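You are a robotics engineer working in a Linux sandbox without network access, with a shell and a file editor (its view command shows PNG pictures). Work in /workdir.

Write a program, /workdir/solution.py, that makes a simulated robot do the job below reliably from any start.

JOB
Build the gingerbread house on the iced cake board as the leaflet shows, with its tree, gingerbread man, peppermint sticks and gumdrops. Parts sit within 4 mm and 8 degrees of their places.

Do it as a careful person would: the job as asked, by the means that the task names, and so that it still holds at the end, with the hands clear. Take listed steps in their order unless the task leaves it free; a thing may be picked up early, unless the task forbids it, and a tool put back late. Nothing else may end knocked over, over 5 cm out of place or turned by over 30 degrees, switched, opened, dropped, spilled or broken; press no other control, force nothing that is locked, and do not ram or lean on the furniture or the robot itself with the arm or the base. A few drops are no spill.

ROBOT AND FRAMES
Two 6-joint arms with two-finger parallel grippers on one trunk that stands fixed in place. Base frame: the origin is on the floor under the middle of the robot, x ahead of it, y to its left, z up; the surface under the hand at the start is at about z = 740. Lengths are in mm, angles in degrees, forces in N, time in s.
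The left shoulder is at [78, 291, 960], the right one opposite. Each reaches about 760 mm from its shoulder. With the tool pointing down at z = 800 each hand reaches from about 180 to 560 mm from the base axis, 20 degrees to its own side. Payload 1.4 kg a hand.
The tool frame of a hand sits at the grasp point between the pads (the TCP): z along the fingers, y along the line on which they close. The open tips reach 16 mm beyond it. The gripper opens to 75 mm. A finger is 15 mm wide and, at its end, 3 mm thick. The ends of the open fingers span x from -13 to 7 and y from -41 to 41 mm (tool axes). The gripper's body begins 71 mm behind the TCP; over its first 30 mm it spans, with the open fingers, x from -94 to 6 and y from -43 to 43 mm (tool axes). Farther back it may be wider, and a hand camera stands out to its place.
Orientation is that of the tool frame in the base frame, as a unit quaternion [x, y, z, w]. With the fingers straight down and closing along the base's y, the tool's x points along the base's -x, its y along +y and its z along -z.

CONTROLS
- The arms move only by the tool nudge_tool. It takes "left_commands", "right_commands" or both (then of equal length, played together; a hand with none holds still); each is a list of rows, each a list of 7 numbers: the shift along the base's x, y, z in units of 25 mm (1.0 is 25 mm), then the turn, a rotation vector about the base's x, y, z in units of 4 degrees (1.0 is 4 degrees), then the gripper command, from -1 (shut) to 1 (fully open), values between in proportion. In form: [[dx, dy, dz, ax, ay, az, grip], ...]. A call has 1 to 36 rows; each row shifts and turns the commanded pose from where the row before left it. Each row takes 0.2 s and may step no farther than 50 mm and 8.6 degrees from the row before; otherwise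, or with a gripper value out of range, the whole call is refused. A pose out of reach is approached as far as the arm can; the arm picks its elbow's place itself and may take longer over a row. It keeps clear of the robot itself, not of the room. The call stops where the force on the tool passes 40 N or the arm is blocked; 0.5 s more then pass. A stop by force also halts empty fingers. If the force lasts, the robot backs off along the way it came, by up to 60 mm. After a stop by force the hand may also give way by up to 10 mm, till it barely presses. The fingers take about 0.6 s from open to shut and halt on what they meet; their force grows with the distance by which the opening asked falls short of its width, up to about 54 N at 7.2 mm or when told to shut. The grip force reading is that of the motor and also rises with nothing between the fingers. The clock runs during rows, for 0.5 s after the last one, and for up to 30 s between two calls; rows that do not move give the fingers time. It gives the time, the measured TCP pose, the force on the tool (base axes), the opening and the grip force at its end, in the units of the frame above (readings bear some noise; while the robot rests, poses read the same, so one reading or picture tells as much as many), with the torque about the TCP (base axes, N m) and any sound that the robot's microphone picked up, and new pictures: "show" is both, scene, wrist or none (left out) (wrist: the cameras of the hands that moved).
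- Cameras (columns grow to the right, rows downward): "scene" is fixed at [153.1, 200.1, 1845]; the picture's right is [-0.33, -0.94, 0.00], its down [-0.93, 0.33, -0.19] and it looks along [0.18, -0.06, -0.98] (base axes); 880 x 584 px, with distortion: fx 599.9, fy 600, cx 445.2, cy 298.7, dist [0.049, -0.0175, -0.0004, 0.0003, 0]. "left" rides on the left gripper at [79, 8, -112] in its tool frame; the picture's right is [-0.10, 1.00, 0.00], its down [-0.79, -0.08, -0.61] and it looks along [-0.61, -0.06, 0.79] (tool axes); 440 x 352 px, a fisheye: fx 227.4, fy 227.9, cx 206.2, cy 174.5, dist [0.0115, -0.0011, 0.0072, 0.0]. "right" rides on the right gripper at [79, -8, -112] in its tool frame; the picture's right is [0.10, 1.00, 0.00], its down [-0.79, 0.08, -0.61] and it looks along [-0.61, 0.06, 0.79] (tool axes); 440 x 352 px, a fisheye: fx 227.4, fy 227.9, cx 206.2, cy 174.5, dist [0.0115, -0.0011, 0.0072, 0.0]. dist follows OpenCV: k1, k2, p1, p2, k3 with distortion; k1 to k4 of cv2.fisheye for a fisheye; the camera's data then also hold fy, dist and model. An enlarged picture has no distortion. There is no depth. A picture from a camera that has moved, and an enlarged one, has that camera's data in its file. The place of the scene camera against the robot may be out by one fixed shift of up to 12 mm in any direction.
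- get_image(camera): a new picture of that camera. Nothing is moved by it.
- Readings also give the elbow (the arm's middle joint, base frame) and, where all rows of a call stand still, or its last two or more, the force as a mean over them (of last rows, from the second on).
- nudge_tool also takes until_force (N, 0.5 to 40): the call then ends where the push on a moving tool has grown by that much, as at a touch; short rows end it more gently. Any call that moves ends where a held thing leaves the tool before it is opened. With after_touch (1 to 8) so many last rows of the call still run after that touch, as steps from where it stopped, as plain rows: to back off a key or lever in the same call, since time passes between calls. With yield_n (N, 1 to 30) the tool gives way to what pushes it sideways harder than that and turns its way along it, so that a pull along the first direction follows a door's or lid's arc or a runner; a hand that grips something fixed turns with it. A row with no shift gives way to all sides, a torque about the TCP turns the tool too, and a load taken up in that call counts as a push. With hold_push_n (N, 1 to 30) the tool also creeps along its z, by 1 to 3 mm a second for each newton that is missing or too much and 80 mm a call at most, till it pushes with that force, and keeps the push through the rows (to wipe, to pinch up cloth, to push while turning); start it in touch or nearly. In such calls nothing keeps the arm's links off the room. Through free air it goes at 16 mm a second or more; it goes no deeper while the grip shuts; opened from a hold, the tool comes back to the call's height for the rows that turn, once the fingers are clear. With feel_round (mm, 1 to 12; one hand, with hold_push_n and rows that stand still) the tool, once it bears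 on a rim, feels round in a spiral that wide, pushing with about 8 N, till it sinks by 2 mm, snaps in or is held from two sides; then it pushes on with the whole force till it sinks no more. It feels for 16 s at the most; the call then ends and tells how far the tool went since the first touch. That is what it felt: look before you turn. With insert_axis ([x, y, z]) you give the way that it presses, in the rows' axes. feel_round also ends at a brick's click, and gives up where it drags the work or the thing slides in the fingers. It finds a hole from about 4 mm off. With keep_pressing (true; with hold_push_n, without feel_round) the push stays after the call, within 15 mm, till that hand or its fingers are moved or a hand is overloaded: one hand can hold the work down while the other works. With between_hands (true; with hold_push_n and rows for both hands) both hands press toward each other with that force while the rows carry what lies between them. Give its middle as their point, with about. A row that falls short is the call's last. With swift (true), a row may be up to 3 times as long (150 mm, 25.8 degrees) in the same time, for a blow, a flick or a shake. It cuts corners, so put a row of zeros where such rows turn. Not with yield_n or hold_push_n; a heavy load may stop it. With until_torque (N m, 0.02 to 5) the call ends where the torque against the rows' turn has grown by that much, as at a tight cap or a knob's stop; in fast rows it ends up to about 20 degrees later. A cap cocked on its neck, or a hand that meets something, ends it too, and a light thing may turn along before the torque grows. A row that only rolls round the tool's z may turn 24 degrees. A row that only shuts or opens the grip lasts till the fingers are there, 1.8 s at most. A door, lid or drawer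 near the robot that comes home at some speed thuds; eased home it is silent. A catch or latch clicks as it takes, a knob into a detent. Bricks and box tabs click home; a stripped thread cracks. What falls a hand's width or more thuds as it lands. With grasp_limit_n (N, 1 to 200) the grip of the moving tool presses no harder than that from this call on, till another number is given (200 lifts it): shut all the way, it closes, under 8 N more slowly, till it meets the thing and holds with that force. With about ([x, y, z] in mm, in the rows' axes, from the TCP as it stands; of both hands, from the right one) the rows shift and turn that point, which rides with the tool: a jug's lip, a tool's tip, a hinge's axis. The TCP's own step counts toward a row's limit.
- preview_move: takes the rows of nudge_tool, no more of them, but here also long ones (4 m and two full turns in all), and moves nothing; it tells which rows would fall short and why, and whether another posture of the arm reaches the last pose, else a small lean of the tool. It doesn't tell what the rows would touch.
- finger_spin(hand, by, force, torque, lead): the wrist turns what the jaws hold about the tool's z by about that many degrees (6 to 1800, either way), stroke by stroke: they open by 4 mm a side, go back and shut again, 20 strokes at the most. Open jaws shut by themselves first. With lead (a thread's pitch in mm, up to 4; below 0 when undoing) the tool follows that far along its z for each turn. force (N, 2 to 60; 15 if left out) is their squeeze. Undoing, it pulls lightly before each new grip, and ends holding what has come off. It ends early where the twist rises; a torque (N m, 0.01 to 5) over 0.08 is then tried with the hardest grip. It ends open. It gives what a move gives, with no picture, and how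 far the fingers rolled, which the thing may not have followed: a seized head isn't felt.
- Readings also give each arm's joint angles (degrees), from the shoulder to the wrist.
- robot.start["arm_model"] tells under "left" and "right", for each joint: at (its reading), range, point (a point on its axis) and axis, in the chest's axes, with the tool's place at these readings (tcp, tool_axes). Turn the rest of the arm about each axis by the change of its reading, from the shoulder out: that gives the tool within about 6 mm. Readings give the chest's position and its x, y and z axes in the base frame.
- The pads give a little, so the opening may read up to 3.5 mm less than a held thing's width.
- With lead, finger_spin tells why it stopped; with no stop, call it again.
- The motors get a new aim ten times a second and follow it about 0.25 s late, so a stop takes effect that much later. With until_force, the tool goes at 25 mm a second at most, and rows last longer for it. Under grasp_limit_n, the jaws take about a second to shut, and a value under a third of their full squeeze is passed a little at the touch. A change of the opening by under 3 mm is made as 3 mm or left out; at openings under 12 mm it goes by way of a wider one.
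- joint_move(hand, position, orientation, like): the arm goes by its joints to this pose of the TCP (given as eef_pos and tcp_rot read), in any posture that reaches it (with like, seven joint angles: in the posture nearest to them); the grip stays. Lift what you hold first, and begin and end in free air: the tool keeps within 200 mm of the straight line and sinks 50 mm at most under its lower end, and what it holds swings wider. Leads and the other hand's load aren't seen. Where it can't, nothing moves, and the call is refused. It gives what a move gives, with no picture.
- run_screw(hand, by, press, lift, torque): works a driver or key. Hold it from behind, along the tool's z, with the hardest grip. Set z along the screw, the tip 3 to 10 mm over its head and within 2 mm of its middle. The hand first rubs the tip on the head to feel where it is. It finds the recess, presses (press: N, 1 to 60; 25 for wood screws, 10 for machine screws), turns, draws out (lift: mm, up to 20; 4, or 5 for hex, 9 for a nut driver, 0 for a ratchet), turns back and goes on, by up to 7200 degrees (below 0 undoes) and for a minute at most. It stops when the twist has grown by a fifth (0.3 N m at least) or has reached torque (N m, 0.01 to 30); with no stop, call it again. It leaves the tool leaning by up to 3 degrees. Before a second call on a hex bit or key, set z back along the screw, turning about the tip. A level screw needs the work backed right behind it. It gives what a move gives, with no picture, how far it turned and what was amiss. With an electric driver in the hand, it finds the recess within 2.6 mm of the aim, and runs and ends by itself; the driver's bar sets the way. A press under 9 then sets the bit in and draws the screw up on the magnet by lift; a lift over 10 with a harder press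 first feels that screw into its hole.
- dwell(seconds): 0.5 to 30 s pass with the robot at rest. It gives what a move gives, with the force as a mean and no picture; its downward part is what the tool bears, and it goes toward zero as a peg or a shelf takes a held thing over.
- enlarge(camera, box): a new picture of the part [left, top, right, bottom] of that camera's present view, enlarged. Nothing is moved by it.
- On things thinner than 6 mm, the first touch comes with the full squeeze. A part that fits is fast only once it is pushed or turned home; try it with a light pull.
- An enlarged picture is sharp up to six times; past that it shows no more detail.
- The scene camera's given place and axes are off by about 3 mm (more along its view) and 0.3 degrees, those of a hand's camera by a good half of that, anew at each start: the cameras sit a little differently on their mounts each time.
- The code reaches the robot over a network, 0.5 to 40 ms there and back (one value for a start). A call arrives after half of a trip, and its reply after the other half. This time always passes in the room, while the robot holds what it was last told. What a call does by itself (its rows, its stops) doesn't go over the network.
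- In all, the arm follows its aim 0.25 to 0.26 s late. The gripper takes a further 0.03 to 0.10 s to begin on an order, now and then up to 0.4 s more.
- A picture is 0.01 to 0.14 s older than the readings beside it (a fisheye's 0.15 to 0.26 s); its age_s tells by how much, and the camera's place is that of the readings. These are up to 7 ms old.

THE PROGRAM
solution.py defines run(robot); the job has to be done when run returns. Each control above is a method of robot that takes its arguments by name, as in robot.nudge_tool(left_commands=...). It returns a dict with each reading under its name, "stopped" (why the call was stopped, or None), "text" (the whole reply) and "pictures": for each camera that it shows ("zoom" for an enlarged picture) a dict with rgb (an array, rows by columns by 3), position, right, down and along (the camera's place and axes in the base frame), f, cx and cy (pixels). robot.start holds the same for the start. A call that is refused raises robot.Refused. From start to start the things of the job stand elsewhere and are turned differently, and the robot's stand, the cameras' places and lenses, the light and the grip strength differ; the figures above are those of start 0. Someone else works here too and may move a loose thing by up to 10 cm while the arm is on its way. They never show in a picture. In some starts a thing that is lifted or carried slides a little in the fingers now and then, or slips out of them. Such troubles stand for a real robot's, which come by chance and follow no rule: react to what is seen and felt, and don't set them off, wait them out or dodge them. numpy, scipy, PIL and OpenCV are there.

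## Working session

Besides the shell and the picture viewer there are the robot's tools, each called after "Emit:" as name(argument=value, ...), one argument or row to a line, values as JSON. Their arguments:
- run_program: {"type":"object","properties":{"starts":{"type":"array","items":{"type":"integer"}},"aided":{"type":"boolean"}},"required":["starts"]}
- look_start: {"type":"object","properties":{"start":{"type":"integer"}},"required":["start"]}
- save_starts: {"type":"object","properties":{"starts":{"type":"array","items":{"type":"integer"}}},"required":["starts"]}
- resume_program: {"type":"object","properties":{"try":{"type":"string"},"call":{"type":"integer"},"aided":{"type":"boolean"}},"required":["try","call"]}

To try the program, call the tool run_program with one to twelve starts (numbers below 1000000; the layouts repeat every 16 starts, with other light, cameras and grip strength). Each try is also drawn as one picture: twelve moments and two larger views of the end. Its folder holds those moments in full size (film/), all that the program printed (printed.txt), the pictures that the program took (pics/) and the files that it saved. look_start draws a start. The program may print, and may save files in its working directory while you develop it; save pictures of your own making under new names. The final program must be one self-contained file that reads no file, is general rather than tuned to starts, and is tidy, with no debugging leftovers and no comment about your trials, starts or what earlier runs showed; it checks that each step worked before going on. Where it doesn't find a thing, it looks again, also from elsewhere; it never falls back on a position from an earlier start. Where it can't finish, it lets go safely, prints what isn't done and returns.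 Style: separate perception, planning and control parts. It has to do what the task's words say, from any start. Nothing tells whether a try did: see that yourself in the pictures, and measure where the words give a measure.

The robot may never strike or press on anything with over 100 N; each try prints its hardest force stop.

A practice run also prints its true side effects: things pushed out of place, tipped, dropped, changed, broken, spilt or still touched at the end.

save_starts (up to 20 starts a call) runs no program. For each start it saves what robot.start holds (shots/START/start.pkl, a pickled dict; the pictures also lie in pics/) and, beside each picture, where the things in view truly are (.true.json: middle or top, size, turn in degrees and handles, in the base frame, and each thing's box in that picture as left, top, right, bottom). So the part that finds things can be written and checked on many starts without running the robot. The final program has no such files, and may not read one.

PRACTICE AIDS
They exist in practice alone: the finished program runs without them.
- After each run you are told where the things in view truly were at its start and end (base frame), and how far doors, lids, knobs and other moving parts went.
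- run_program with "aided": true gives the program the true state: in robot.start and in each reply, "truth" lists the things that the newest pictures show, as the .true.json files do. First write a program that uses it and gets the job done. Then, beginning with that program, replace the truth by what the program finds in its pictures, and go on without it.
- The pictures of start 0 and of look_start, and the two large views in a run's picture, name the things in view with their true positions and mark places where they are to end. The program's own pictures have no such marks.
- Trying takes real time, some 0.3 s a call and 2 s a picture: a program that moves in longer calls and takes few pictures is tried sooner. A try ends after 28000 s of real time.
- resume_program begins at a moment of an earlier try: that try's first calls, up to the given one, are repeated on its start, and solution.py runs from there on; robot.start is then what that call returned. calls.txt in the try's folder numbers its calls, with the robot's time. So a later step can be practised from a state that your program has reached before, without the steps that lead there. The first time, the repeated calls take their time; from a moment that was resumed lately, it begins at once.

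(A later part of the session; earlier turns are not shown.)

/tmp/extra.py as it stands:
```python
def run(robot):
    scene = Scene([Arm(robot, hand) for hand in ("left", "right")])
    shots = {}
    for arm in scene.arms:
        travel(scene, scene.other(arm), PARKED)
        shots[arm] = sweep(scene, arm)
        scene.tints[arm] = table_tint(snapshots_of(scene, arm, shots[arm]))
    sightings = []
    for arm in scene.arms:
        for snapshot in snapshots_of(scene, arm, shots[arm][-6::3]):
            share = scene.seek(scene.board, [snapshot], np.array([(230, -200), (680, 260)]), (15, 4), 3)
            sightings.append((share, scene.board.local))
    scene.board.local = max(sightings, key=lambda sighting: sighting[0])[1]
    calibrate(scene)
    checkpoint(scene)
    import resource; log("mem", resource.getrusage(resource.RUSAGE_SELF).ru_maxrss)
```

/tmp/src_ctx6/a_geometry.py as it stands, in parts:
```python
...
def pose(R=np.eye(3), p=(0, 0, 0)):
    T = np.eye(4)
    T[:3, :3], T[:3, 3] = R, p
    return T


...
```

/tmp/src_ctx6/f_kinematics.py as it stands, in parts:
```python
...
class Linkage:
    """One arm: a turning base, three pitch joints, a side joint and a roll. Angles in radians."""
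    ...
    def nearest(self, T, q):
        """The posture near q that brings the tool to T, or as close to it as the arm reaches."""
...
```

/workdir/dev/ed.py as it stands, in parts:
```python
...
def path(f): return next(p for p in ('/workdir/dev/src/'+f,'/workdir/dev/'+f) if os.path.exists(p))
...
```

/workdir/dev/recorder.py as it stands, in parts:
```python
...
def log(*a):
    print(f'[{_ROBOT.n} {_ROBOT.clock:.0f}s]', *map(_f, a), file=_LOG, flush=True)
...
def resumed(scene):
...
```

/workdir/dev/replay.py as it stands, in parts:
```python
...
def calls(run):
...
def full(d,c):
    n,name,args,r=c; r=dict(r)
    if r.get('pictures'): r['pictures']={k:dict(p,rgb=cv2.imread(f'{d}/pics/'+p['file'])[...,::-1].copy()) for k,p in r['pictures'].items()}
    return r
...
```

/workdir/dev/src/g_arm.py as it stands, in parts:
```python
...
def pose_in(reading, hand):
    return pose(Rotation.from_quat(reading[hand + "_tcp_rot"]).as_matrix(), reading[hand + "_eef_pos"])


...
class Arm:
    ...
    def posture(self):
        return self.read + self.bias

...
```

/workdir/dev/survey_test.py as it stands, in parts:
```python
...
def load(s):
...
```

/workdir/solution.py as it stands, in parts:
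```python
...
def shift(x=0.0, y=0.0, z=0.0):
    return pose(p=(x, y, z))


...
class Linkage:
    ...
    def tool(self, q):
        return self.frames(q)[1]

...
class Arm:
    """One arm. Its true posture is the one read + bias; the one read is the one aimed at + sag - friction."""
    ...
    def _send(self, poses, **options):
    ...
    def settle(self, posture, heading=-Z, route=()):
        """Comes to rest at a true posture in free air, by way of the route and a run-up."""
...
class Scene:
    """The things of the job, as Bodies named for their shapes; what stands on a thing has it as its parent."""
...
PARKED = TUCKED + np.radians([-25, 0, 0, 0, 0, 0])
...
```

```bash
cd /workdir/dev; cat > jl.py <<'EOF'
"""jl.py RUN hand a b: aimed joints and read joints call by call"""
import sys; from replay import *; from g_arm import *
d,c=calls(sys.argv[1]); hand=sys.argv[2]; a,b=map(int,sys.argv[3:5])
start=full(d,c[0]); L=Linkage(start,hand); aim=pose_in(start,hand); q=np.radians(np.array(start[hand+'_joint angles'])[L.JOINTS])
np.set_printoptions(precision=2,suppress=True,linewidth=200)
for n,name,args,r in c[1:]:
    if name!='nudge_tool' or hand+'_commands' not in args: continue
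    for row in args[hand+'_commands']:
        aim=pose(Rotation.from_rotvec(np.radians(4*np.array(row[3:6]))).as_matrix()@aim[:3,:3],aim[:3,3]+25*np.array(row[:3]))
    J=np.array(r[hand+'_joint angles']); q=L.nearest(pose_in(r,hand),np.radians(J[L.JOINTS])); qa=L.nearest(aim,q)
    if a<=n<=b: print(n,len(args[hand+'_commands']),'aim',np.degrees(qa),'read-aim',np.degrees(q-qa),'xyz',pose_in(r,hand)[:3,3]-aim[:3,3],'j3',J[2],'F',np.round(r[hand+'_wrist_force'],1))
EOF
./py jl.py 026_start32 left 252 284
```

```text
254 10 aim [ 46.97  49.64  48.64  60.84 107.35  35.51] read-aim [ 0.09  0.46  0.23  0.18 -0.57 -0.74] xyz [-2.95  0.23 -5.57] j3 0.0 F [ 0.5 -0.3 -1.2]
257 10 aim [ 46.89  49.64  48.53  60.94 107.44  35.52] read-aim [ 0.    0.74 -0.85  1.21 -0.58 -0.65] xyz [-2.77  1.04 -3.35] j3 0.0 F [-0.5  1.9 -0.6]
260 1 aim [ 46.98  49.83  49.24  60.07 107.65  34.77] read-aim [-0.13  0.34  0.03  0.8  -0.7   0.17] xyz [-3.12  2.   -4.12] j3 0.0 F [ 2.6 -3.   0.3]
261 1 aim [ 46.99  49.89  49.62  59.48 107.66  34.78] read-aim [-0.25  0.4  -0.44  0.89 -0.84  0.01] xyz [-1.73  1.56 -2.3 ] j3 0.0 F [ 0.1  1.5 -0.2]
262 1 aim [ 47.04  49.53  51.04  58.45 107.67  34.83] read-aim [-0.22  0.58 -0.65  1.04 -0.74  0.16] xyz [-1.71  1.43 -2.87] j3 0.0 F [ 3.  -2.5  0.4]
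263 1 aim [ 47.06  49.36  52.09  57.57 107.68  34.85] read-aim [-0.21  0.85 -0.98  1.34 -0.81  0.1 ] xyz [-2.05  1.42 -3.76] j3 0.0 F [ 3.4 -3.1 -0.1]
264 1 aim [ 47.05  49.4   52.77  56.85 107.68  34.83] read-aim [-0.15  0.64 -0.47  1.04 -0.82  0.04] xyz [-2.79  1.52 -4.36] j3 0.0 F [ 2.9 -3.7  0.3]
265 1 aim [ 47.01  49.53  53.07  56.41 107.66  34.8 ] read-aim [-0.07  0.55 -0.81  1.23 -0.7   0.17] xyz [-2.61  0.64 -1.91] j3 0.0 F [ 2.  -2.2  0.3]
266 1 aim [ 46.98  49.36  53.95  55.69 107.65  34.76] read-aim [-0.17  0.7  -1.2   1.37 -0.82  0.08] xyz [-1.63  0.47 -1.34] j3 0.0 F [ 1.5 -1.   1.1]
269 1 aim [ 46.91  48.93  55.49  54.53 107.83  34.88] read-aim [-0.04  0.77 -0.72  1.19 -0.63  0.02] xyz [-2.95  0.95 -4.21] j3 0.0 F [ 3.5 -3.4  0.8]
270 1 aim [ 46.91  49.26  55.76  53.99 107.83  34.88] read-aim [-0.06  0.47 -0.51  0.87 -0.67 -0.06] xyz [-2.32  0.55 -2.53] j3 0.0 F [ 1.2 -2.7  0. ]
271 1 aim [ 46.92  49.28  56.63  53.19 107.84  34.89] read-aim [ 0.05  0.35  0.09  0.57 -0.53  0.07] xyz [-3.57  0.9  -4.31] j3 0.0 F [ 3.1 -2.3  0.6]
272 1 aim [ 46.89  49.62  56.6   52.94 107.83  34.86] read-aim [ 0.    0.1   0.19  0.41 -0.65  0.01] xyz [-3.12  0.52 -2.47] j3 0.0 F [ 1.1 -2.1 -0.9]
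273 1 aim [ 46.87  49.65  56.92  52.64 107.82  34.84] read-aim [ 0.01  0.04  0.34  0.19 -0.55  0.11] xyz [-2.8   0.37 -2.52] j3 0.0 F [ 2.4 -2.  -0.3]
276 1 aim [ 46.99  50.72  56.22  53.68 107.96  34.97] read-aim [-0.08  0.05 -0.35 -0.17 -0.43 -0.1 ] xyz [ 1.13 -1.86  1.33] j3 0.0 F [-1.1  2.3  0.3]
277 1 aim [ 47.08  50.43  57.89  51.85 107.98  35.05] read-aim [-0.06  0.49 -1.21  1.23 -0.59 -0.19] xyz [-1.12 -0.35  0.71] j3 0.0 F [-0.1 -2.3  1.8]
278 1 aim [ 47.06  50.65  58.24  51.27 107.98  35.04] read-aim [ 0.11  0.11 -0.45  0.97 -0.46 -0.14] xyz [-3.11 -0.01  0.4 ] j3 0.0 F [ 1.1 -2.3  5.7]
279 1 aim [ 46.99  51.11  58.17  50.87 107.95  34.97] read-aim [ 0.06 -0.31 -0.21  1.14 -0.3  -0.11] xyz [-3.19  1.41  2.79] j3 0.0 F [ 0.2 -2.3  9.2]
280 1 aim [ 47.03  51.55  58.11  50.49 107.97  35.01] read-aim [ 0.02 -0.72 -0.11  1.33 -0.39 -0.16] xyz [-3.49  1.97  5.6 ] j3 0.0 F [-3.3  3.7  6.5]
281 1 aim [ 47.05  51.9   58.23  50.03 107.97  35.03] read-aim [ 0.09 -0.78 -0.5   1.77 -0.05 -0.15] xyz [-3.18  2.15  8.  ] j3 0.0 F [-4.5  2.9  9.2]
282 1 aim [ 47.11  52.12  58.59  49.47 107.99  35.09] read-aim [ 0.09 -0.87 -0.73  1.7   0.41 -0.31] xyz [-1.18  2.05 10.31] j3 0.0 F [-2.5  1.6 13. ]
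283 1 aim [ 47.28  51.92  59.47  48.83 108.05  35.25] read-aim [-0.01 -0.51 -1.37  0.99  1.15 -0.62] xyz [ 4.62  0.62 11.42] j3 0.0 F [-0.6  1.5 11. ]
```

```bash
cd /workdir/runs; for r in 020* 021* 022* 023* 024_start32; do echo "=== $r"; awk '/^def run\(robot\)/{n++} n>=2' $r/solution.py | head -48 | cut -c1-190; done | head -230; cat ../dev/fric.py | head -40
```

```text
=== 020_start32
def run(robot):
    import pickle
    scene = Scene([Arm(robot, hand) for hand in ("left", "right")]); resumed(scene)
    arm = scene.arms[0]; out = []
    def rows(qs, tag):
        arm._send(list(arm.linkage.tool(np.array(qs)))); out.append((tag, np.degrees(qs[-1]), np.degrees(arm.read)))
    T = shift(448, 0, 900) @ turn(Z, -40) @ turn(Y, -20) @ DOWN
    q = arm.linkage.posture(T); arm.settle(q)
    for j in (1, 2, 3, 0):
        for k in [*range(1, 8), *range(7, -8, -1), *range(-7, 1)]:
            rows([q + np.radians(0.3 * k) * np.eye(6)[j]], f'j{j}')
    for rep in range(2):
        for k in [*range(1, 13), *range(11, -1, -1)]:
            rows([arm.linkage.posture(shift(z=-4 * k) @ T)] * (1 + 4 * rep), f'z{rep}')
    for k in range(4):
        rows([q] * 10, 'rest')
    pickle.dump(out, open('out.pkl', 'wb'))


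# ---------------- development only ----------------
import pickle as _pickle, sys as _sys, traceback as _tb, time as _time
class _Recorder:
    def __init__(s, robot):
        s._r, s.start, s.Refused, s.n = robot, robot.start, robot.Refused, 0
        s._f = open('calls.pkl', 'wb'); s._dump('start', {}, robot.start); s.clock = 0; s.base = 0; s.truth = robot.start.get('truth')
    def _dump(s, name, args, reply):
        light = dict(reply)
        if 'pictures' in light: light['pictures'] = {k: {a: b for a, b in p.items() if a != 'rgb'} for k, p in light['pictures'].items()}
        _pickle.dump((s.n, name, args, light), s._f); s._f.flush()
    def __getattr__(s, name):
        def call(**args):
            s.n += 1
            reply = getattr(s._r, name)(**args); s._dump(name, args, reply); s.clock = reply.get('clock', s.clock)
            if reply.get('truth'):
                t = reply['truth']; t = t['things'] if isinstance(t, dict) else t; names = {x['name'] for x in t}
                old = s.truth or []; old = old['things'] if isinstance(old, dict) else old
                s.truth = t + [x for x in old if sum(y['name'] == x['name'] for y in t) < sum(y['name'] == x['name'] for y in old) and all(np.linalg.norm(np.subtract(y['centre'], x['centre']
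            return reply
        return call
_LOG = None; _ROBOT = None
def _f(a):
    if isinstance(a, (float, np.floating)): return f'{a:.2f}'
    if isinstance(a, np.ndarray): return '[' + ' '.join(f'{v:.1f}' for v in a.ravel()) + ']'
    if isinstance(a, (list, tuple)): return '(' + ','.join(_f(v) for v in a) + ')'
    return str(a)
def log(*a):
    print(f'[{_ROBOT.n} {_ROBOT.clock:.0f}s]', *map(_f, a), file=_LOG, flush=True)
def degrees_of(T):
=== 021_start32
def run(robot):
    import pickle
    scene = Scene([Arm(robot, hand) for hand in ("left", "right")]); resumed(scene)
    arm = scene.arms[0]; out = []
    def rows(qs, tag):
        arm._send(list(arm.linkage.tool(np.array(qs)))); out.append((tag, np.degrees(qs[-1]), np.degrees(arm.read)))
    scene.arms[1].settle(PARKED); T = arm.linkage.tool(np.radians([46.7, 50.5, 48.9, 60.4, 106.9, 34.3]))
    q = arm.linkage.posture(T); arm.settle(q)
    for j in (1, 2, 3, 0):
        for k in [*range(1, 8), *range(7, -8, -1), *range(-7, 1)]:
            rows([q + np.radians(0.3 * k) * np.eye(6)[j]], f'j{j}')
    for rep in range(2):
        for k in [*range(1, 13), *range(11, -1, -1)]:
            rows([arm.linkage.posture(shift(z=-4 * k) @ T)] * (1 + 4 * rep), f'z{rep}')
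    for k in range(4):
        rows([q] * 10, 'rest')
    pickle.dump(out, open('out.pkl', 'wb'))


# ---------------- development only ----------------
import pickle as _pickle, sys as _sys, traceback as _tb, time as _time
class _Recorder:
    def __init__(s, robot):
        s._r, s.start, s.Refused, s.n = robot, robot.start, robot.Refused, 0
        s._f = open('calls.pkl', 'wb'); s._dump('start', {}, robot.start); s.clock = 0; s.base = 0; s.truth = robot.start.get('truth')
    def _dump(s, name, args, reply):
        light = dict(reply)
        if 'pictures' in light: light['pictures'] = {k: {a: b for a, b in p.items() if a != 'rgb'} for k, p in light['pictures'].items()}
        _pickle.dump((s.n, name, args, light), s._f); s._f.flush()
    def __getattr__(s, name):
        def call(**args):
            s.n += 1
            reply = getattr(s._r, name)(**args); s._dump(name, args, reply); s.clock = reply.get('clock', s.clock)
            if reply.get('truth'):
                t = reply['truth']; t = t['things'] if isinstance(t, dict) else t; names = {x['name'] for x in t}
                old = s.truth or []; old = old['things'] if isinstance(old, dict) else old
                s.truth = t + [x for x in old if sum(y['name'] == x['name'] for y in t) < sum(y['name'] == x['name'] for y in old) and all(np.linalg.norm(np.subtract(y['centre'], x['centre']
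            return reply
        return call
_LOG = None; _ROBOT = None
def _f(a):
    if isinstance(a, (float, np.floating)): return f'{a:.2f}'
    if isinstance(a, np.ndarray): return '[' + ' '.join(f'{v:.1f}' for v in a.ravel()) + ']'
    if isinstance(a, (list, tuple)): return '(' + ','.join(_f(v) for v in a) + ')'
    return str(a)
def log(*a):
    print(f'[{_ROBOT.n} {_ROBOT.clock:.0f}s]', *map(_f, a), file=_LOG, flush=True)
def degrees_of(T):
=== 022_start32
def run(robot):
    import pickle
    scene = Scene([Arm(robot, hand) for hand in ("left", "right")]); resumed(scene)
    arm = scene.arms[0]; out = []
    def go(Ts, tag, **o):
        arm._send(list(Ts), **o); out.append((tag, _ROBOT.n, arm.aim.copy()))
    scene.arms[1].settle(PARKED); q = np.radians([46.7, 50.5, 48.9, 60.4, 106.9, 34.3]); T = arm.linkage.tool(q)
    arm.settle(q); go([T], 'first')
    tan = np.array([0.73, 0.69, 0])
    for d in (0.003, 0.03, 0.3, 1.0):
        for k in range(10): go([shift(*(tan * d * (1 - k % 2))) @ T], f'tan{d}')
    for d in (0.01, 0.1, 1.0):
        for k in range(10): go([T @ turn(Z, d * (1 - k % 2))], f'roll{d}')
    for k in range(10): go([shift(*(tan * 1.0 * (1 - k % 2))) @ T] * 6, 'hold6')
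    for k in range(10): go([shift(*(tan * 1.0 * (1 - k % 2))) @ T], 'swift', swift=True)
    for k in range(10): go([shift(*(tan * 1.0 * (1 - k % 2))) @ T], 'until', until_force=30)
    pickle.dump(out, open('out.pkl', 'wb'))


# ---------------- development only ----------------
import pickle as _pickle, sys as _sys, traceback as _tb, time as _time
class _Recorder:
    def __init__(s, robot):
        s._r, s.start, s.Refused, s.n = robot, robot.start, robot.Refused, 0
        s._f = open('calls.pkl', 'wb'); s._dump('start', {}, robot.start); s.clock = 0; s.base = 0; s.truth = robot.start.get('truth')
    def _dump(s, name, args, reply):
        light = dict(reply)
        if 'pictures' in light: light['pictures'] = {k: {a: b for a, b in p.items() if a != 'rgb'} for k, p in light['pictures'].items()}
        _pickle.dump((s.n, name, args, light), s._f); s._f.flush()
    def __getattr__(s, name):
        def call(**args):
            s.n += 1
            reply = getattr(s._r, name)(**args); s._dump(name, args, reply); s.clock = reply.get('clock', s.clock)
            if reply.get('truth'):
                t = reply['truth']; t = t['things'] if isinstance(t, dict) else t; names = {x['name'] for x in t}
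                old = s.truth or []; old = old['things'] if isinstance(old, dict) else old
                s.truth = t + [x for x in old if sum(y['name'] == x['name'] for y in t) < sum(y['name'] == x['name'] for y in old) and all(np.linalg.norm(np.subtract(y['centre'], x['centre']
            return reply
        return call
_LOG = None; _ROBOT = None
def _f(a):
    if isinstance(a, (float, np.floating)): return f'{a:.2f}'
    if isinstance(a, np.ndarray): return '[' + ' '.join(f'{v:.1f}' for v in a.ravel()) + ']'
    if isinstance(a, (list, tuple)): return '(' + ','.join(_f(v) for v in a) + ')'
    return str(a)
def log(*a):
    print(f'[{_ROBOT.n} {_ROBOT.clock:.0f}s]', *map(_f, a), file=_LOG, flush=True)
def degrees_of(T):
=== 023_start32
def run(robot):
    import pickle
    scene = Scene([Arm(robot, hand) for hand in ("left", "right")]); resumed(scene)
    arm = scene.arms[0]; out = []
    def go(Ts, tag, **o):
        arm._send(list(Ts), **o); out.append((tag, _ROBOT.n, arm.aim.copy()))
    scene.arms[1].settle(PARKED)
    tan = np.array([0.73, 0.69, 0])
    for name, q in (('A', [46.7, 50.5, 48.9, 60.4, 90, 0]), ('B', [46.7, 40, 65, 55, 106.9, 34.3]), ('C', [46.7, 25, 90, 50, 106.9, 34.3]), ('D', [46.7, 57, 35, 65, 106.9, 34.3])):
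        q = np.radians(q); T = arm.linkage.tool(q)
        arm.settle(q); go([T], name + ' first')
        for k in range(12): go([shift(*(tan * (1 - k % 2))) @ T], name + ' tan')
        for k in range(12):
            G = shift(*(tan * 2 * (1 - k % 2))) @ T
            try:
                r = robot.joint_move(hand='left', position=G[:3, 3].tolist(), orientation=Rotation.from_matrix(G[:3, :3]).as_quat().tolist())
                arm._note(r); arm.aim = G; out.append((name + ' joint', _ROBOT.n, G))
            except robot.Refused as e: log('refused', e)
        go([arm.aim], name + ' after')
    pickle.dump(out, open('out.pkl', 'wb'))


# ---------------- development only ----------------
import pickle as _pickle, sys as _sys, traceback as _tb, time as _time
class _Recorder:
    def __init__(s, robot):
        s._r, s.start, s.Refused, s.n = robot, robot.start, robot.Refused, 0
        s._f = open('calls.pkl', 'wb'); s._dump('start', {}, robot.start); s.clock = 0; s.base = 0; s.truth = robot.start.get('truth')
    def _dump(s, name, args, reply):
        light = dict(reply)
        if 'pictures' in light: light['pictures'] = {k: {a: b for a, b in p.items() if a != 'rgb'} for k, p in light['pictures'].items()}
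        _pickle.dump((s.n, name, args, light), s._f); s._f.flush()
    def __getattr__(s, name):
        def call(**args):
            s.n += 1
            reply = getattr(s._r, name)(**args); s._dump(name, args, reply); s.clock = reply.get('clock', s.clock)
            if reply.get('truth'):
                t = reply['truth']; t = t['things'] if isinstance(t, dict) else t; names = {x['name'] for x in t}
                old = s.truth or []; old = old['things'] if isinstance(old, dict) else old
                s.truth = t + [x for x in old if sum(y['name'] == x['name'] for y in t) < sum(y['name'] == x['name'] for y in old) and all(np.linalg.norm(np.subtract(y['centre'], x['centre']
            return reply
        return call
_LOG = None; _ROBOT = None
def _f(a):
    if isinstance(a, (float, np.floating)): return f'{a:.2f}'
    if isinstance(a, np.ndarray): return '[' + ' '.join(f'{v:.1f}' for v in a.ravel()) + ']'
    if isinstance(a, (list, tuple)): return '(' + ','.join(_f(v) for v in a) + ')'
    return str(a)
=== 024_start32
def run(robot):
    import pickle
    scene = Scene([Arm(robot, hand) for hand in ("left", "right")]); resumed(scene)
    arm = scene.arms[0]; out = []; L = arm.linkage
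    scene.arms[1].settle(PARKED)
    B = np.radians([0.1, 0.4, 0.2, 0.5, 0.25, 0.2])
    for name, q in (('A', [46.7, 48, 48.9, 60.4, 106.9, 34.3]), ('B', [30, 33, 68, 65, 90, 0]), ('D', [46.7, 54, 35, 65, 80, -20])):
        q = np.radians(q); T = L.tool(q); tip = apply(inverse(T), T[:3, 3] - 85 * Z)
        for g, ff, lat, step in ((0, 0, 0, 3), (0.5, 0, 0, 3), (0.9, 0, 0, 3), (0, 1, 0.7, 3), (0.5, 1, 0, 3), (0, 1, 0, 3), (0.5, 1, 0, 8)):
            arm.settle(q); T = L.tool(arm.read); last = arm.read.copy(); centre = None; trim = np.zeros(3)
            side = np.sign(q - arm.run_up(q)); centre = arm.lag + ff * B * side; es = []
            for h in [*range(step, 49, step), *range(48 - step, -1, -step)]:
                G = shift(z=-h) @ T; want = L.posture(G)
                side = np.clip(side + (want - last) / np.radians(0.15), -1, 1); last = want
                model = centre - ff * B * side
                arm._send([shift(*trim) @ L.tool(want - model)])
                centre = centre + g * (arm.read - want)
                e = apply(L.tool(arm.read), tip) - apply(G, tip); trim -= lat * e * (1, 1, 0)
                es.append(np.r_[e, np.degrees(arm.read - want)])
            out.append((name, (g, ff, lat, step), q, np.array(es)))
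    pickle.dump(out, open('out.pkl', 'wb'))


# ---------------- development only ----------------
import pickle as _pickle, sys as _sys, traceback as _tb, time as _time
class _Recorder:
    def __init__(s, robot):
        s._r, s.start, s.Refused, s.n = robot, robot.start, robot.Refused, 0
        s._f = open('calls.pkl', 'wb'); s._dump('start', {}, robot.start); s.clock = 0; s.base = 0; s.truth = robot.start.get('truth')
    def _dump(s, name, args, reply):
        light = dict(reply)
        if 'pictures' in light: light['pictures'] = {k: {a: b for a, b in p.items() if a != 'rgb'} for k, p in light['pictures'].items()}
        _pickle.dump((s.n, name, args, light), s._f); s._f.flush()
from replay import *
from g_arm import *
np.set_printoptions(suppress=True,precision=2,linewidth=200)
def moves(run):
    d,c=calls(run); L={h:Linkage(c[0][3],h) for h in ('left','right')}; aim={h:pose_in(c[0][3],h) for h in L}; out={h:[] for h in L}
    for n,name,args,r in c:
        if name!='nudge_tool': continue
        for h in L:
            rows=args.get(h+'_commands')
            if not rows: continue
            path=[]
            for w in rows:
                aim[h]=pose(rot_exp(np.radians(4*np.array(w[3:6])))@aim[h][:3,:3],aim[h][:3,3]+25*np.array(w[:3])); path.append(aim[h])
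            if r['stopped'] or 'out of reach' in r['text']: return L,out
            q=(np.degrees(L[h].posture(pose_in(r,h)))+np.array(r[h+'_joint angles'])[Linkage.JOINTS])/2
            out[h].append((n,np.degrees(L[h].posture(np.array(path))),q,r[h+'_finger_force']))
    return L,out
def feats(L,q):
    q=np.radians(q); a,b,c=q[:,1],q[:,1]+q[:,2]-L.crook,q[:,1:4].sum(1)
    return np.c_[np.ones(len(q)),np.sin(a),np.sin(b),np.sin(c),np.cos(c),np.cos(q[:,4]),np.sin(q[:,5])]
def states(M,j,d):
    x=M[0][1][0,j]; s=[]
    for n,path,q,f in M:
        for a in path[:,j]: x=min(max(x,a-d),a+d)
        s.append((x-path[-1,j])/d)
    return np.array(s)
if __name__=='__main__':
  for run in sys.argv[1:]:
    L,out=moves(run)
    for h,M in out.items():
        M=[m for m in M if np.isfinite(m[1]).all() and np.isfinite(m[2]).all()]
        q=np.array([m[2] for m in M]); lag=q-np.array([m[1][-1] for m in M]); F=feats(L[h],q); res=[]
        for j in range(6):
            best=None
            for d in np.arange(0.1,1.3,0.05):
                s=states(M,j,d); y=lag[:,j]-d*s; w=np.ones(len(y))
                for it in range(4):
                    k=np.linalg.lstsq(F*w[:,None],y*w,rcond=None)[0]; e=y-F@k; w=1/np.sqrt(1+(e/0.2)**2)
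                sc=np.mean(np.minimum(np.abs(e),0.6))*1.25
                if best is None or sc<best[0]: best=(sc,d,k)
```

```bash
cd /workdir/dev; cat > /tmp/e22.py <<'EOF'
import sys; sys.path.insert(0,'/workdir/dev')
from replay import *; from g_arm import *
np.set_printoptions(precision=2,suppress=True,linewidth=220)
for run in ('022_start32','023_start32'):
    d,c=calls(run); out=pickle.load(open(d+'/out.pkl','rb')); L=Linkage(full(d,c[0]),'left'); byn={x[0]:x for x in c}; tags={}
    base=out[0][1]-[x[0] for x in c if x[1]=='nudge_tool'][2] if 0 else 0
    for tag,n,aim in out:
        r=byn[n][3] if n in byn else byn[n-(out[-1][1]-c[-1][0])][3]
        q=L.posture(pose_in(r,'left')); qa=L.posture(aim); tags.setdefault(tag,[]).append(np.r_[np.degrees(q-qa),pose_in(r,'left')[:3,3]-aim[:3,3]])
    for t,v in tags.items():
        v=np.array(v); print(t.ljust(9),'j3',v[:,2],'sd j',v[:,1:4].std(0),'sd r,z',np.round((v[:,6]*0.69-v[:,7]*0.73).std(),2),np.round(v[:,8].std(),2))
EOF
./py /tmp/e22.py
```

```text
first     j3 [-1.37] sd j [0. 0. 0.] sd r,z 0.0 0.0
tan0.003  j3 [-1.37 -1.42 -1.42 -1.57 -1.23 -1.25 -1.25 -1.25 -1.3  -1.3 ] sd j [0.05 0.1  0.11] sd r,z 0.15 0.05
tan0.03   j3 [-1.3  -1.35 -1.35 -1.32 -1.32 -1.37 -1.37 -1.37 -1.37 -1.34] sd j [0.02 0.02 0.01] sd r,z 0.05 0.06
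tan0.3    j3 [-0.93 -0.41 -0.25 -0.75 -0.82 -0.67 -1.03 -1.07 -1.52 -1.32] sd j [0.12 0.37 0.13] sd r,z 1.12 1.01
tan1.0    j3 [-1.25 -1.2  -1.08 -1.07 -1.18 -1.01 -0.96 -0.37 -0.75 -0.58] sd j [0.06 0.28 0.14] sd r,z 0.64 1.17
roll0.01  j3 [-0.56 -0.51 -0.56 -0.57 -0.56  0.71  0.72  0.26  0.45  0.29] sd j [0.18 0.54 0.32] sd r,z 0.78 1.0
roll0.1   j3 [-0.05 -0.12 -0.12 -0.26 -0.4  -0.44 -0.4  -0.31  0.11  0.07] sd j [0.04 0.19 0.09] sd r,z 1.02 1.26
roll1.0   j3 [ 0.59  0.03 -0.3  -0.06 -0.85 -0.25  0.34  0.43  0.44 -0.33] sd j [0.12 0.43 0.12] sd r,z 1.47 1.51
hold6     j3 [-0.3  -0.21 -0.06 -0.11 -0.21 -0.41 -0.28 -0.92 -1.   -0.23] sd j [0.08 0.31 0.1 ] sd r,z 0.92 0.94
swift     j3 [-0.26 -0.31 -0.29 -0.72 -0.38 -0.66 -0.6  -0.56 -0.63 -0.53] sd j [0.08 0.16 0.12] sd r,z 0.48 0.6
until     j3 [-0.53 -0.5  -0.48 -0.7  -0.66 -0.97 -0.88 -0.9  -0.54 -0.39] sd j [0.06 0.19 0.11] sd r,z 0.9 1.2
A first   j3 [-0.12] sd j [0. 0. 0.] sd r,z 0.0 0.0
A tan     j3 [0.15 0.58 0.69 0.03 0.37 0.3  0.96 0.98 1.   1.13 0.55 0.44] sd j [0.14 0.34 0.18] sd r,z 0.77 0.54
A joint   j3 [0.5  0.25 0.42 0.42 0.56 0.56 0.52 0.52 0.5  0.47 0.45 0.42] sd j [0.04 0.08 0.05] sd r,z 0.1 0.12
A after   j3 [0.51] sd j [0. 0. 0.] sd r,z 0.0 0.0
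B first   j3 [-0.46] sd j [0. 0. 0.] sd r,z 0.0 0.0
B tan     j3 [-0.48 -0.78 -0.71 -0.62  0.05  0.17  0.08  0.43 -0.08 -0.44 -0.52 -0.52] sd j [0.1  0.38 0.15] sd r,z 1.3 1.45
B joint   j3 [-0.27 -0.31 -0.27 -0.3  -0.04 -0.35 -0.26 -0.37 -0.23 -0.34 -0.24 -0.35] sd j [0.05 0.08 0.05] sd r,z 0.3 0.26
B after   j3 [-0.21] sd j [0. 0. 0.] sd r,z 0.0 0.0
C first   j3 [-0.13] sd j [0. 0. 0.] sd r,z 0.0 0.0
C tan     j3 [-0.38 -0.41 -0.43 -0.41 -0.42 -0.4  -0.3  -0.15 -0.29 -0.16 -0.26 -0.15] sd j [0.05 0.1  0.06] sd r,z 0.52 0.6
C joint   j3 [-0.25 -0.31 -0.21 -0.21 -0.27 -0.34 -0.26 -0.29 -0.32 -0.2  -0.19 -0.29] sd j [0.04 0.05 0.06] sd r,z 0.21 0.12
C after   j3 [-0.29] sd j [0. 0. 0.] sd r,z 0.0 0.0
D first   j3 [-0.55] sd j [0. 0. 0.] sd r,z 0.0 0.0
D tan     j3 [-0.45  0.05  0.54  0.63 -0.02 -0.28 -0.03 -0.74 -1.6  -0.8  -1.45 -1.  ] sd j [0.18 0.68 0.23] sd r,z 1.35 2.38
D joint   j3 [-0.58 -0.21 -0.33  0.07 -1.37 -0.28 -0.46 -0.03 -0.03 -0.56 -0.52 -0.11] sd j [0.12 0.37 0.16] sd r,z 0.75 0.99
D after   j3 [-0.06] sd j [0. 0. 0.] sd r,z 0.0 0.0
```

```bash
cd /workdir/dev; cat build.py; cat recorder.py | tail -75; cp /workdir/solution.py /tmp/sol_ctx8_0.py; cat > /tmp/exp.py <<'EOF'
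def run(robot):
    import pickle
    scene = Scene([Arm(robot, hand) for hand in ("left", "right")]); resumed(scene)
    arm = scene.arms[0]; out = []; L = arm.linkage
    def go(Ts, tag, **o):
        try: arm._send(list(Ts), **o)
        except Exception as e: log('EXC', tag, repr(e))
        out.append((tag, _ROBOT.n, arm.aim.copy(), arm.read.copy(), _ROBOT.clock))
    scene.arms[1].settle(PARKED)
    tan = np.array([0.73, 0.69, 0])
    for name, q in (('A', [46.7, 48, 48.9, 60.4, 106.9, 34.3]), ('D', [46.7, 54, 35, 65, 80, -20])):
        q = np.radians(q); T = L.tool(q)
        for mode, o in (('plain', {}), ('yield', dict(yield_n=30)), ('torque', dict(until_torque=5))):
            arm.settle(q); T = arm.aim.copy()
            for k in range(14): go([shift(*(tan * (1 - k % 2))) @ T], f'{name} {mode} tan', **o)
            for k in range(1, 15): go([shift(z=-3 * k) @ T], f'{name} {mode} down', **o)
            go([arm.aim], f'{name} {mode} rest')
    pickle.dump(out, open('out.pkl', 'wb'))
EOF
./py build.py /tmp/exp.py
```

```text
"""build.py [final | extra.py]: joins src/*.py into /workdir/solution.py"""
import sys,glob,re
arg=sys.argv[1] if len(sys.argv)>1 else ''
parts=[]
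for f in sorted(glob.glob('/workdir/dev/src/?_*.py')):
    s=open(f).read(); s=re.sub(r'^from [a-z]_\w+ import \*\n+','',s,flags=re.M); parts.append(s.strip('\n'))
s='\n\n\n'.join(parts)+'\n'
if arg=='final':
    s=re.sub(r'^\s*log\(.*\n','',s,flags=re.M); s=re.sub(r'^.*# DEV\n','',s,flags=re.M)
else:
    if arg: s+='\n\n'+open(arg).read()
    s+=open('/workdir/dev/recorder.py').read()
open('/workdir/solution.py','w').write(s); compile(s,'solution.py','exec'); print(len(s.splitlines()),'lines')
    for view in views:
        im = np.clip(view.rgb[..., ::-1] * (150 / max(np.percentile(view.rgb, 80), 30)), 0, 255).astype('u1').copy()
        for o in fit.outlines:
            if o.view is not view: continue
            px = view.pixels(apply(inverse(view.camera.world) @ o.body.world, o.points))
            for p, mi, w in zip(px, o.misses(), o.weight):
                if np.isfinite(p).all() and np.abs(p).max() < 2000:
                    cv2.circle(im, tuple(np.round(p * 16).astype(int).tolist()), 14, (0, 255, 0) if w > 0.3 and abs(mi) < 1.8 else (0, 0, 255), -1, cv2.LINE_AA, 4)
        pad = np.zeros((440, 440, 3), 'u1'); pad[:im.shape[0], :im.shape[1]] = im[:440, :440]; ims.append(pad)
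    cv2.imwrite(f'fits/{_ROBOT.n:04d}.jpg', np.hstack(ims))
def true_place(part, transfer):
    t = _ROBOT.truth
    if not t: return None
    t = t['things'] if isinstance(t, dict) else t
    b = [x for x in t if 'board' in x['name']]
    if b: _ROBOT.board = b[0]
    b = _ROBOT.board; B = inverse(shift(*b['centre'][:2], 750) @ turn(Z, b['yaw'])); c = apply(transfer.place, corners(part).mean(axis=0))
    key = part.name.split()[-1] if 'tree' not in part.name else 'tree'
    t = [x for x in t if key in x['name']]
    if not t: return None
    x = min(t, key=lambda x: np.linalg.norm(apply(B, x['centre']) - c))
    return transfer.place[:3, :3].T @ (apply(B, x['centre']) - c), int((x['yaw'] - b['yaw'] + 45) % 90 - 45), x['tilt']
def true_all(scene):
    class T: pass
    out = []
    for part, place in scene.places.items():
        T.place = place; t = true_place(part, T)
        out.append(f"\n    {part.name}: {_f(t)}")
    return ''.join(out)
def _key(r):
    return np.r_[r['left_eef_pos'], r['right_eef_pos'], r['left_joint angles'], r['right_joint angles'], r['clock'] / 10]
def checkpoint(scene):
    reply = _ROBOT.dwell(seconds=0.5)
    state = dict(things=[(b.name, b.local, scene.things.index(b.parent) if b.parent in scene.things else None, scene.places.get(b)) for b in scene.things],
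                 arms=[(a.aim, a.offsets, a.bias, a.sag, a.opening, a.camera.local, scene.tints[a]) for a in scene.arms], far=scene.far_edge, table=scene.table, mount=scene.mount.local,
                 start=_ROBOT.first, n=_ROBOT.n, truth=_ROBOT.truth, extra={k: v for k, v in scene.__dict__.items() if k in ('board_start',)})
    _pickle.dump(state, open(f'state_{_ROBOT.n}.pkl', 'wb')); np.save(f'state_{_ROBOT.n}.npy', _key(reply)); log('STATE', _ROBOT.n, 'cpu', _time.process_time())
_STATE = None
def _resume(robot):
    global _STATE
    import glob
    robot.first = robot.start
    if robot.start['clock'] < 1: return
    d, f = min((np.linalg.norm(np.load(f) - _key(robot.start)), f) for f in sorted(glob.glob('/workdir/runs/*/state_*.npy'), reverse=True))
    _STATE = _pickle.load(open(f[:-3] + 'pkl', 'rb')); robot.first = _STATE['start']; robot.n = _STATE['n']; robot.truth = _STATE['truth']
    robot.now, robot.start = robot.start, robot.first
    log('resumed', f, d)
def resumed(scene):
    global _SCENE
    state, _SCENE = _STATE, scene
    if not state: return None
    scene.things = [Body(n, T, SHAPES[n]) for n, T, p, _ in state['things']]; scene.board = scene.things[0]; scene.unseen = []; scene.far_edge = state['far']
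    scene.table, scene.mount.local = state['table'], state['mount']; scene.__dict__.update(state['extra'])
    for b, (n, T, p, place) in zip(scene.things, state['things']):
        b.parent = None if p is None else scene.things[p]
        if place is not None: scene.places[b] = place
    for a, s in zip(scene.arms, state['arms']):
        a.aim, a.offsets, a.bias, a.sag, a.opening, a.camera.local, scene.tints[a] = s; a._note(_ROBOT.now); a.wanted = a.read
    return scene
_survey, _leaflet, _build = survey, leaflet, build
def survey(scene):
    if not resumed(scene): _survey(scene)
def leaflet():
    return [[s for s in g if not any(b.name == s.name and any(np.allclose(place, p) for p in s.places) for b, place in _SCENE.places.items())] for g in _leaflet()]
def build(scene, steps):
    checkpoint(scene); return _build(scene, steps)
_run = run
def run(robot):
    global _LOG, _ROBOT
    np.set_printoptions(suppress=True, precision=2, linewidth=200)
    _ROBOT = _Recorder(robot); _LOG = open('log.txt', 'w')
    _resume(_ROBOT)
    try: _run(_ROBOT)
    except Exception:
        _tb.print_exc(file=_LOG); _LOG.flush(); print("CRASH", _tb.format_exc().splitlines()[-1])
2081 lines
```

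Emit:
resume_program(
  try="026_start32",
  call=79,
  aided=true,
)

```text
start 32: the program ran to its end; ended at 338 s after 181 calls; force stops 0; side effects: none; picture: runs/027_start32/film.png
truly, at the start (base frame, mm): iced cake board middle [421.0, 13.0, 752.0], turned 173.0 degrees; gingerbread wall middle [360.0, 250.0, 779.0], turned -95.0 degrees; doorway gable middle [463.0, 241.0, 801.0], turned -95.0 degrees; tree half middle [487.0, 419.0, 789.0], turned -97.0 degrees; gingerbread roof middle [351.0, -426.0, 752.0], turned -160.0 degrees; gingerbread wall middle [411.0, 246.0, 779.0], turned -95.0 degrees; window gable middle [515.0, 237.0, 801.0], turned -95.0 degrees; tree half middle [539.0, 412.0, 789.0], turned -97.0 degrees; gingerbread roof middle [395.0, -206.0, 752.0], turned 1.0 degrees; gingerbread door cookie middle [384.0, 432.0, 773.0], turned -97.0 degrees; gingerbread man middle [436.0, 426.0, 778.0], turned -97.0 degrees; gingerbread chimney middle [479.0, -453.0, 763.0], turned -34.0 degrees; peppermint stick middle [478.0, -202.0, 775.0], turned -91.0 degrees; peppermint stick middle [478.0, -242.0, 775.0], turned -91.0 degrees; red gumdrop middle [288.0, -185.0, 750.0], turned -28.0 degrees; green gumdrop middle [467.0, -304.0, 750.0], turned -119.0 degrees
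truly, at the end (base frame, mm): iced cake board middle [421.0, 13.0, 752.0], turned 173.0 degrees; gingerbread wall middle [360.0, 250.0, 779.0], turned -95.0 degrees; doorway gable middle [463.0, 241.0, 801.0], turned -95.0 degrees; tree half middle [487.0, 419.0, 789.0], turned -97.0 degrees; gingerbread roof middle [351.0, -426.0, 752.0], turned -160.0 degrees; gingerbread wall middle [411.0, 246.0, 779.0], turned -95.0 degrees; window gable middle [515.0, 237.0, 801.0], turned -95.0 degrees; tree half middle [539.0, 412.0, 789.0], turned -97.0 degrees; gingerbread roof middle [395.0, -206.0, 752.0], turned 1.0 degrees; gingerbread door cookie middle [384.0, 432.0, 773.0], turned -97.0 degrees; gingerbread man middle [436.0, 426.0, 778.0], turned -97.0 degrees; gingerbread chimney middle [479.0, -453.0, 763.0], turned -34.0 degrees; peppermint stick middle [478.0, -202.0, 775.0], turned -91.0 degrees; peppermint stick middle [478.0, -242.0, 775.0], turned -91.0 degrees; red gumdrop middle [288.0, -185.0, 750.0], turned -28.0 degrees; green gumdrop middle [467.0, -304.0, 750.0], turned -119.0 degrees
```

```bash
cd /workdir/dev; cat > /tmp/e27.py <<'EOF'
import sys; sys.path.insert(0,'/workdir/dev')
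from replay import *; from g_arm import *
np.set_printoptions(precision=2,suppress=True,linewidth=220)
run=sys.argv[1]
d,c=calls(run); out=pickle.load(open(d+'/out.pkl','rb')); L=Linkage(pickle.load(open('/workdir/runs/026_start32/state_79.pkl','rb'))['start'],'left'); tags={}
last=0
for tag,n,aim,q,clock in out:
    qa=L.posture(aim); e=L.tool(q)[:3,3]-aim[:3,3]; tags.setdefault(tag,[]).append(np.r_[np.degrees(q-qa),e[0]*0.69-e[1]*0.73,e[0]*0.73+e[1]*0.69,e[2],clock-last]); last=clock
for t,v in tags.items():
    v=np.array(v); print(t,'dt',v[1:,9].mean().round(2) if len(v)>1 else '');print('   j3',v[:,2]);print('   r ',v[:,6].round(1),'\n   z ',v[:,8].round(1))
print([c_[3]['text'] for c_ in c if c_[2].get('yield_n')][20])
EOF
./py /tmp/e27.py 027_start32; cat ../runs/027_start32/log.txt
```

```text
[79 0s] resumed /workdir/runs/026_start32/state_79.npy 0.35Traceback (most recent call last):
  File "/tmp/e27.py", line 5, in <module>
    d,c=calls(run); out=pickle.load(open(d+'/out.pkl','rb')); L=Linkage(pickle.load(open('/workdir/runs/026_start32/state_79.pkl','rb'))['start'],'left'); tags={}
        ~~~~~^^^^^
  File "/workdir/dev/replay.py", line 9, in calls
    files=sorted((f for f in os.listdir(d+'/pics') if f.endswith('.png') and not f.startswith('000_')),key=lambda f:int(f.split('_')[0])); i=0
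                             ~~~~~~~~~~^^^^^^^^^^^
FileNotFoundError: [Errno 2] No such file or directory: '/workdir/runs/027_start32/pics'
```

```bash
cd /workdir/dev; mkdir -p ../runs/027_start32/pics; ./py /tmp/e27.py 027_start32
```

```text
A plain tan dt 0.74
   j3 [-0.46 -0.48 -0.22 -0.17 -0.23 -0.2  -0.22 -0.2  -0.38 -0.09 -0.01 -0.19 -0.11 -0.24]
   r  [-2.  -1.2 -1.8 -1.8 -1.8 -1.8 -1.8 -1.8 -1.7 -1.7 -1.6 -1.6 -1.7 -1.5] 
   z  [-1.6 -1.5 -2.1 -2.1 -2.1 -2.  -2.1 -2.1 -2.  -1.9 -2.2 -1.7 -1.7 -1.6]
A plain down dt 0.75
   j3 [ 0.26  0.35  0.68 -0.01 -0.14 -0.67 -0.61 -0.7  -0.84 -1.05 -0.93 -0.27 -0.11  0.14]
   r  [-3.2 -3.2 -3.3 -2.8 -2.4 -2.  -2.1 -1.9 -1.2 -1.2 -1.1 -2.6 -2.8 -2.9] 
   z  [-3.6 -3.4 -4.3 -2.3 -2.7 -1.6 -1.5 -1.5 -0.7 -0.1 -0.6 -1.8 -2.  -2.8]
A plain rest dt 
   j3 [-0.03]
   r  [-2.7] 
   z  [-2.7]
A yield tan dt 0.74
   j3 [-0.25 -0.16 -0.23 -0.12 -0.18 -0.15 -0.22 -0.15  0.01  0.18  0.08  0.19  0.11  0.11]
   r  [-2.5 -2.6 -2.6 -2.6 -2.6 -2.6 -2.6 -2.6 -2.6 -2.4 -2.4 -2.5 -2.4 -2.4] 
   z  [-1.9 -1.8 -1.8 -1.8 -1.8 -1.7 -1.7 -1.7 -1.6 -1.6 -1.5 -1.5 -1.5 -1.4]
A yield down dt 0.74
   j3 [-0.28 -0.49 -0.4  -0.41 -0.3  -0.11 -0.42 -0.36 -0.35 -0.69 -0.23 -0.21 -0.63 -0.3 ]
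   r  [-2.8 -3.1 -2.8 -2.8 -3.3 -2.8 -2.6 -2.8 -2.9 -2.2 -2.8 -3.2 -1.9 -2.4] 
   z  [-0.8 -1.1 -2.  -1.9 -2.1 -1.5 -1.4 -2.2 -1.9 -0.4 -1.7 -1.9  0.5 -0.6]
A yield rest dt 
   j3 [-0.33]
   r  [-2.1] 
   z  [-0.5]
A torque tan dt 0.74
   j3 [-0.1  -0.34 -0.47 -0.15 -0.04 -0.28 -0.21 -0.22 -0.28 -0.22 -0.33 -0.35 -0.6  -0.52]
   r  [-2.  -1.2 -1.3 -1.6 -2.  -1.2 -1.3 -1.3 -1.3 -1.3 -1.3 -1.2 -1.3 -1.1] 
   z  [-0.   0.3  0.5  0.5 -0.1  0.9  0.8  0.8  0.8  0.8  0.9  0.8  0.9  1. ]
A torque down dt 0.74
   j3 [-0.46 -0.47 -0.25 -0.4  -0.57 -0.79 -0.81 -0.58 -0.31 -0.06  0.22 -0.15 -0.46 -0.15]
   r  [-2.1 -2.1 -2.5 -2.2 -2.1 -2.1 -2.2 -2.5 -2.7 -2.7 -4.1 -3.2 -1.7 -2.2] 
   z  [ 0.8  0.9 -1.5 -1.7 -1.4 -1.2 -0.7 -2.1 -1.5 -2.4 -2.4 -1.   0.4  0.1]
A torque rest dt 
   j3 [-0.16]
   r  [-1.8] 
   z  [0.1]
D plain tan dt 0.75
   j3 [-2.   -0.65 -0.59 -0.67 -0.87 -0.6  -0.83 -0.38 -0.18 -0.92 -1.   -1.44 -0.82 -0.16]
   r  [-1.5 -2.5 -2.3 -2.2 -2.2 -1.8 -1.1 -2.9 -2.6 -1.6 -1.5  0.3 -0.6 -2. ] 
   z  [-2.1 -2.3 -2.8 -2.8 -2.7 -1.6 -0.2 -1.9 -1.8 -0.4 -0.4  2.7  1.  -0.9]
D plain down dt 0.73
   j3 [-0.29 -0.37 -1.08 -0.17 -0.97 -1.42 -1.19 -0.97 -0.35 -0.8  -0.94 -1.16 -0.67 -0.6 ]
   r  [-3.4 -3.1 -3.3 -3.8 -1.9 -2.2 -2.3 -2.9 -2.9 -3.2 -1.8 -2.1 -2.6 -2.9] 
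   z  [-2.1 -1.8 -1.6 -3.  -0.1 -0.5 -2.  -2.4 -1.9 -2.4  0.1 -1.  -1.2 -1.2]
D plain rest dt 
   j3 [-0.73]
   r  [-2.5] 
   z  [-1.1]
D yield tan dt 0.74
   j3 [-3.02 -2.03 -2.05 -2.09 -2.19 -2.31 -2.19 -2.84 -2.84 -2.8  -2.53 -2.35 -2.55 -2.44]
   r  [-0.8 -1.4 -1.4 -1.4 -1.3 -1.3 -1.3 -0.7 -1.1 -1.2 -1.3 -0.3 -0.5 -0.5] 
   z  [3.3 1.6 1.6 1.7 1.7 1.8 1.7 2.6 2.4 2.5 2.3 3.5 2.9 2.9]
D yield down dt 0.74
   j3 [-2.73 -2.8  -3.07 -2.89 -2.13 -2.06 -2.25 -1.82 -2.2  -1.86 -1.96 -1.95 -2.   -1.49]
   r  [-2.1 -2.1 -2.  -1.9 -2.5 -2.4 -2.1 -2.2 -2.  -2.4 -2.  -2.5 -1.9 -2.3] 
   z  [-0.  -1.9 -1.3 -1.4 -2.1 -1.9 -1.9 -1.5 -0.9 -2.  -1.1 -1.2 -1.  -1.7]
D yield rest dt 
   j3 [-1.48]
   r  [-1.8] 
   z  [-1.5]
D torque tan dt 0.74
   j3 [-1.01 -0.01 -0.03 -0.58 -0.65  0.73 -0.16  0.05 -0.16  0.01 -0.07 -0.06 -0.08 -0.08]
   r  [-1.8 -2.  -2.  -2.  -1.9 -3.4  0.2 -1.3 -0.4 -0.6 -0.5 -0.5 -0.5 -0.5] 
   z  [-1.6 -2.3 -2.3 -2.2 -2.2 -3.1  1.9 -0.2  0.7  0.9  0.9  1.   1.   1. ]
D torque down dt 0.74
   j3 [-0.26 -1.51 -0.94 -0.91 -0.7  -0.19 -0.34  0.23 -0.03 -0.9  -0.51 -0.39 -0.18 -0.61]
   r  [-2.8 -1.5 -2.2 -2.5 -2.6 -3.  -2.8 -3.  -3.3 -1.8 -2.  -2.1 -3.2 -2. ] 
   z  [-1.1  0.6 -1.8 -1.4 -1.4 -1.8 -1.8 -1.8 -3.   0.4 -0.7 -0.7 -1.3  0.1]
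D torque rest dt 
   j3 [-0.82]
   r  [-1.7] 
   z  [0.2]
clock: 232.8
left_eef_pos: [426.8, -77.2, 914.0]
left_tcp_rot: [0.11, 0.962, -0.011, 0.25]
left_wrist_force: [1.5, -2.2, 0.2]
left_ft_torque: [0.0, 0.0, -0.02]
left_finger_gap: 75.0
left_finger_force: 0.1
left_joint angles: [49.0, 47.3, 0.0, 54.2, 55.5, 108.1, 32.3]
left_elbow: [200.0, 137.9, 1139.0]
right_eef_pos: [211.7, -369.7, 1077.5]
right_tcp_rot: [0.232, 0.958, -0.021, 0.169]
right_wrist_force: [0.3, -0.8, -0.3]
right_ft_torque: [0.02, -0.01, 0.01]
right_finger_gap: 75.0
right_finger_force: 0.0
right_joint angles: [-26.9, -25.6, 0.0, 100.8, 85.2, 88.0, 0.7]
right_elbow: [-24.0, -257.8, 1198.1]
left joints allow a turn about the tool's z of: [150.0, -80.0]
chest position: [0.1, -0.2, 959.7]
chest axes: [[1.0, 0.0, 0.0], [0.0, 1.0, 0.0], [0.0, 0.0, 1.0]]
```

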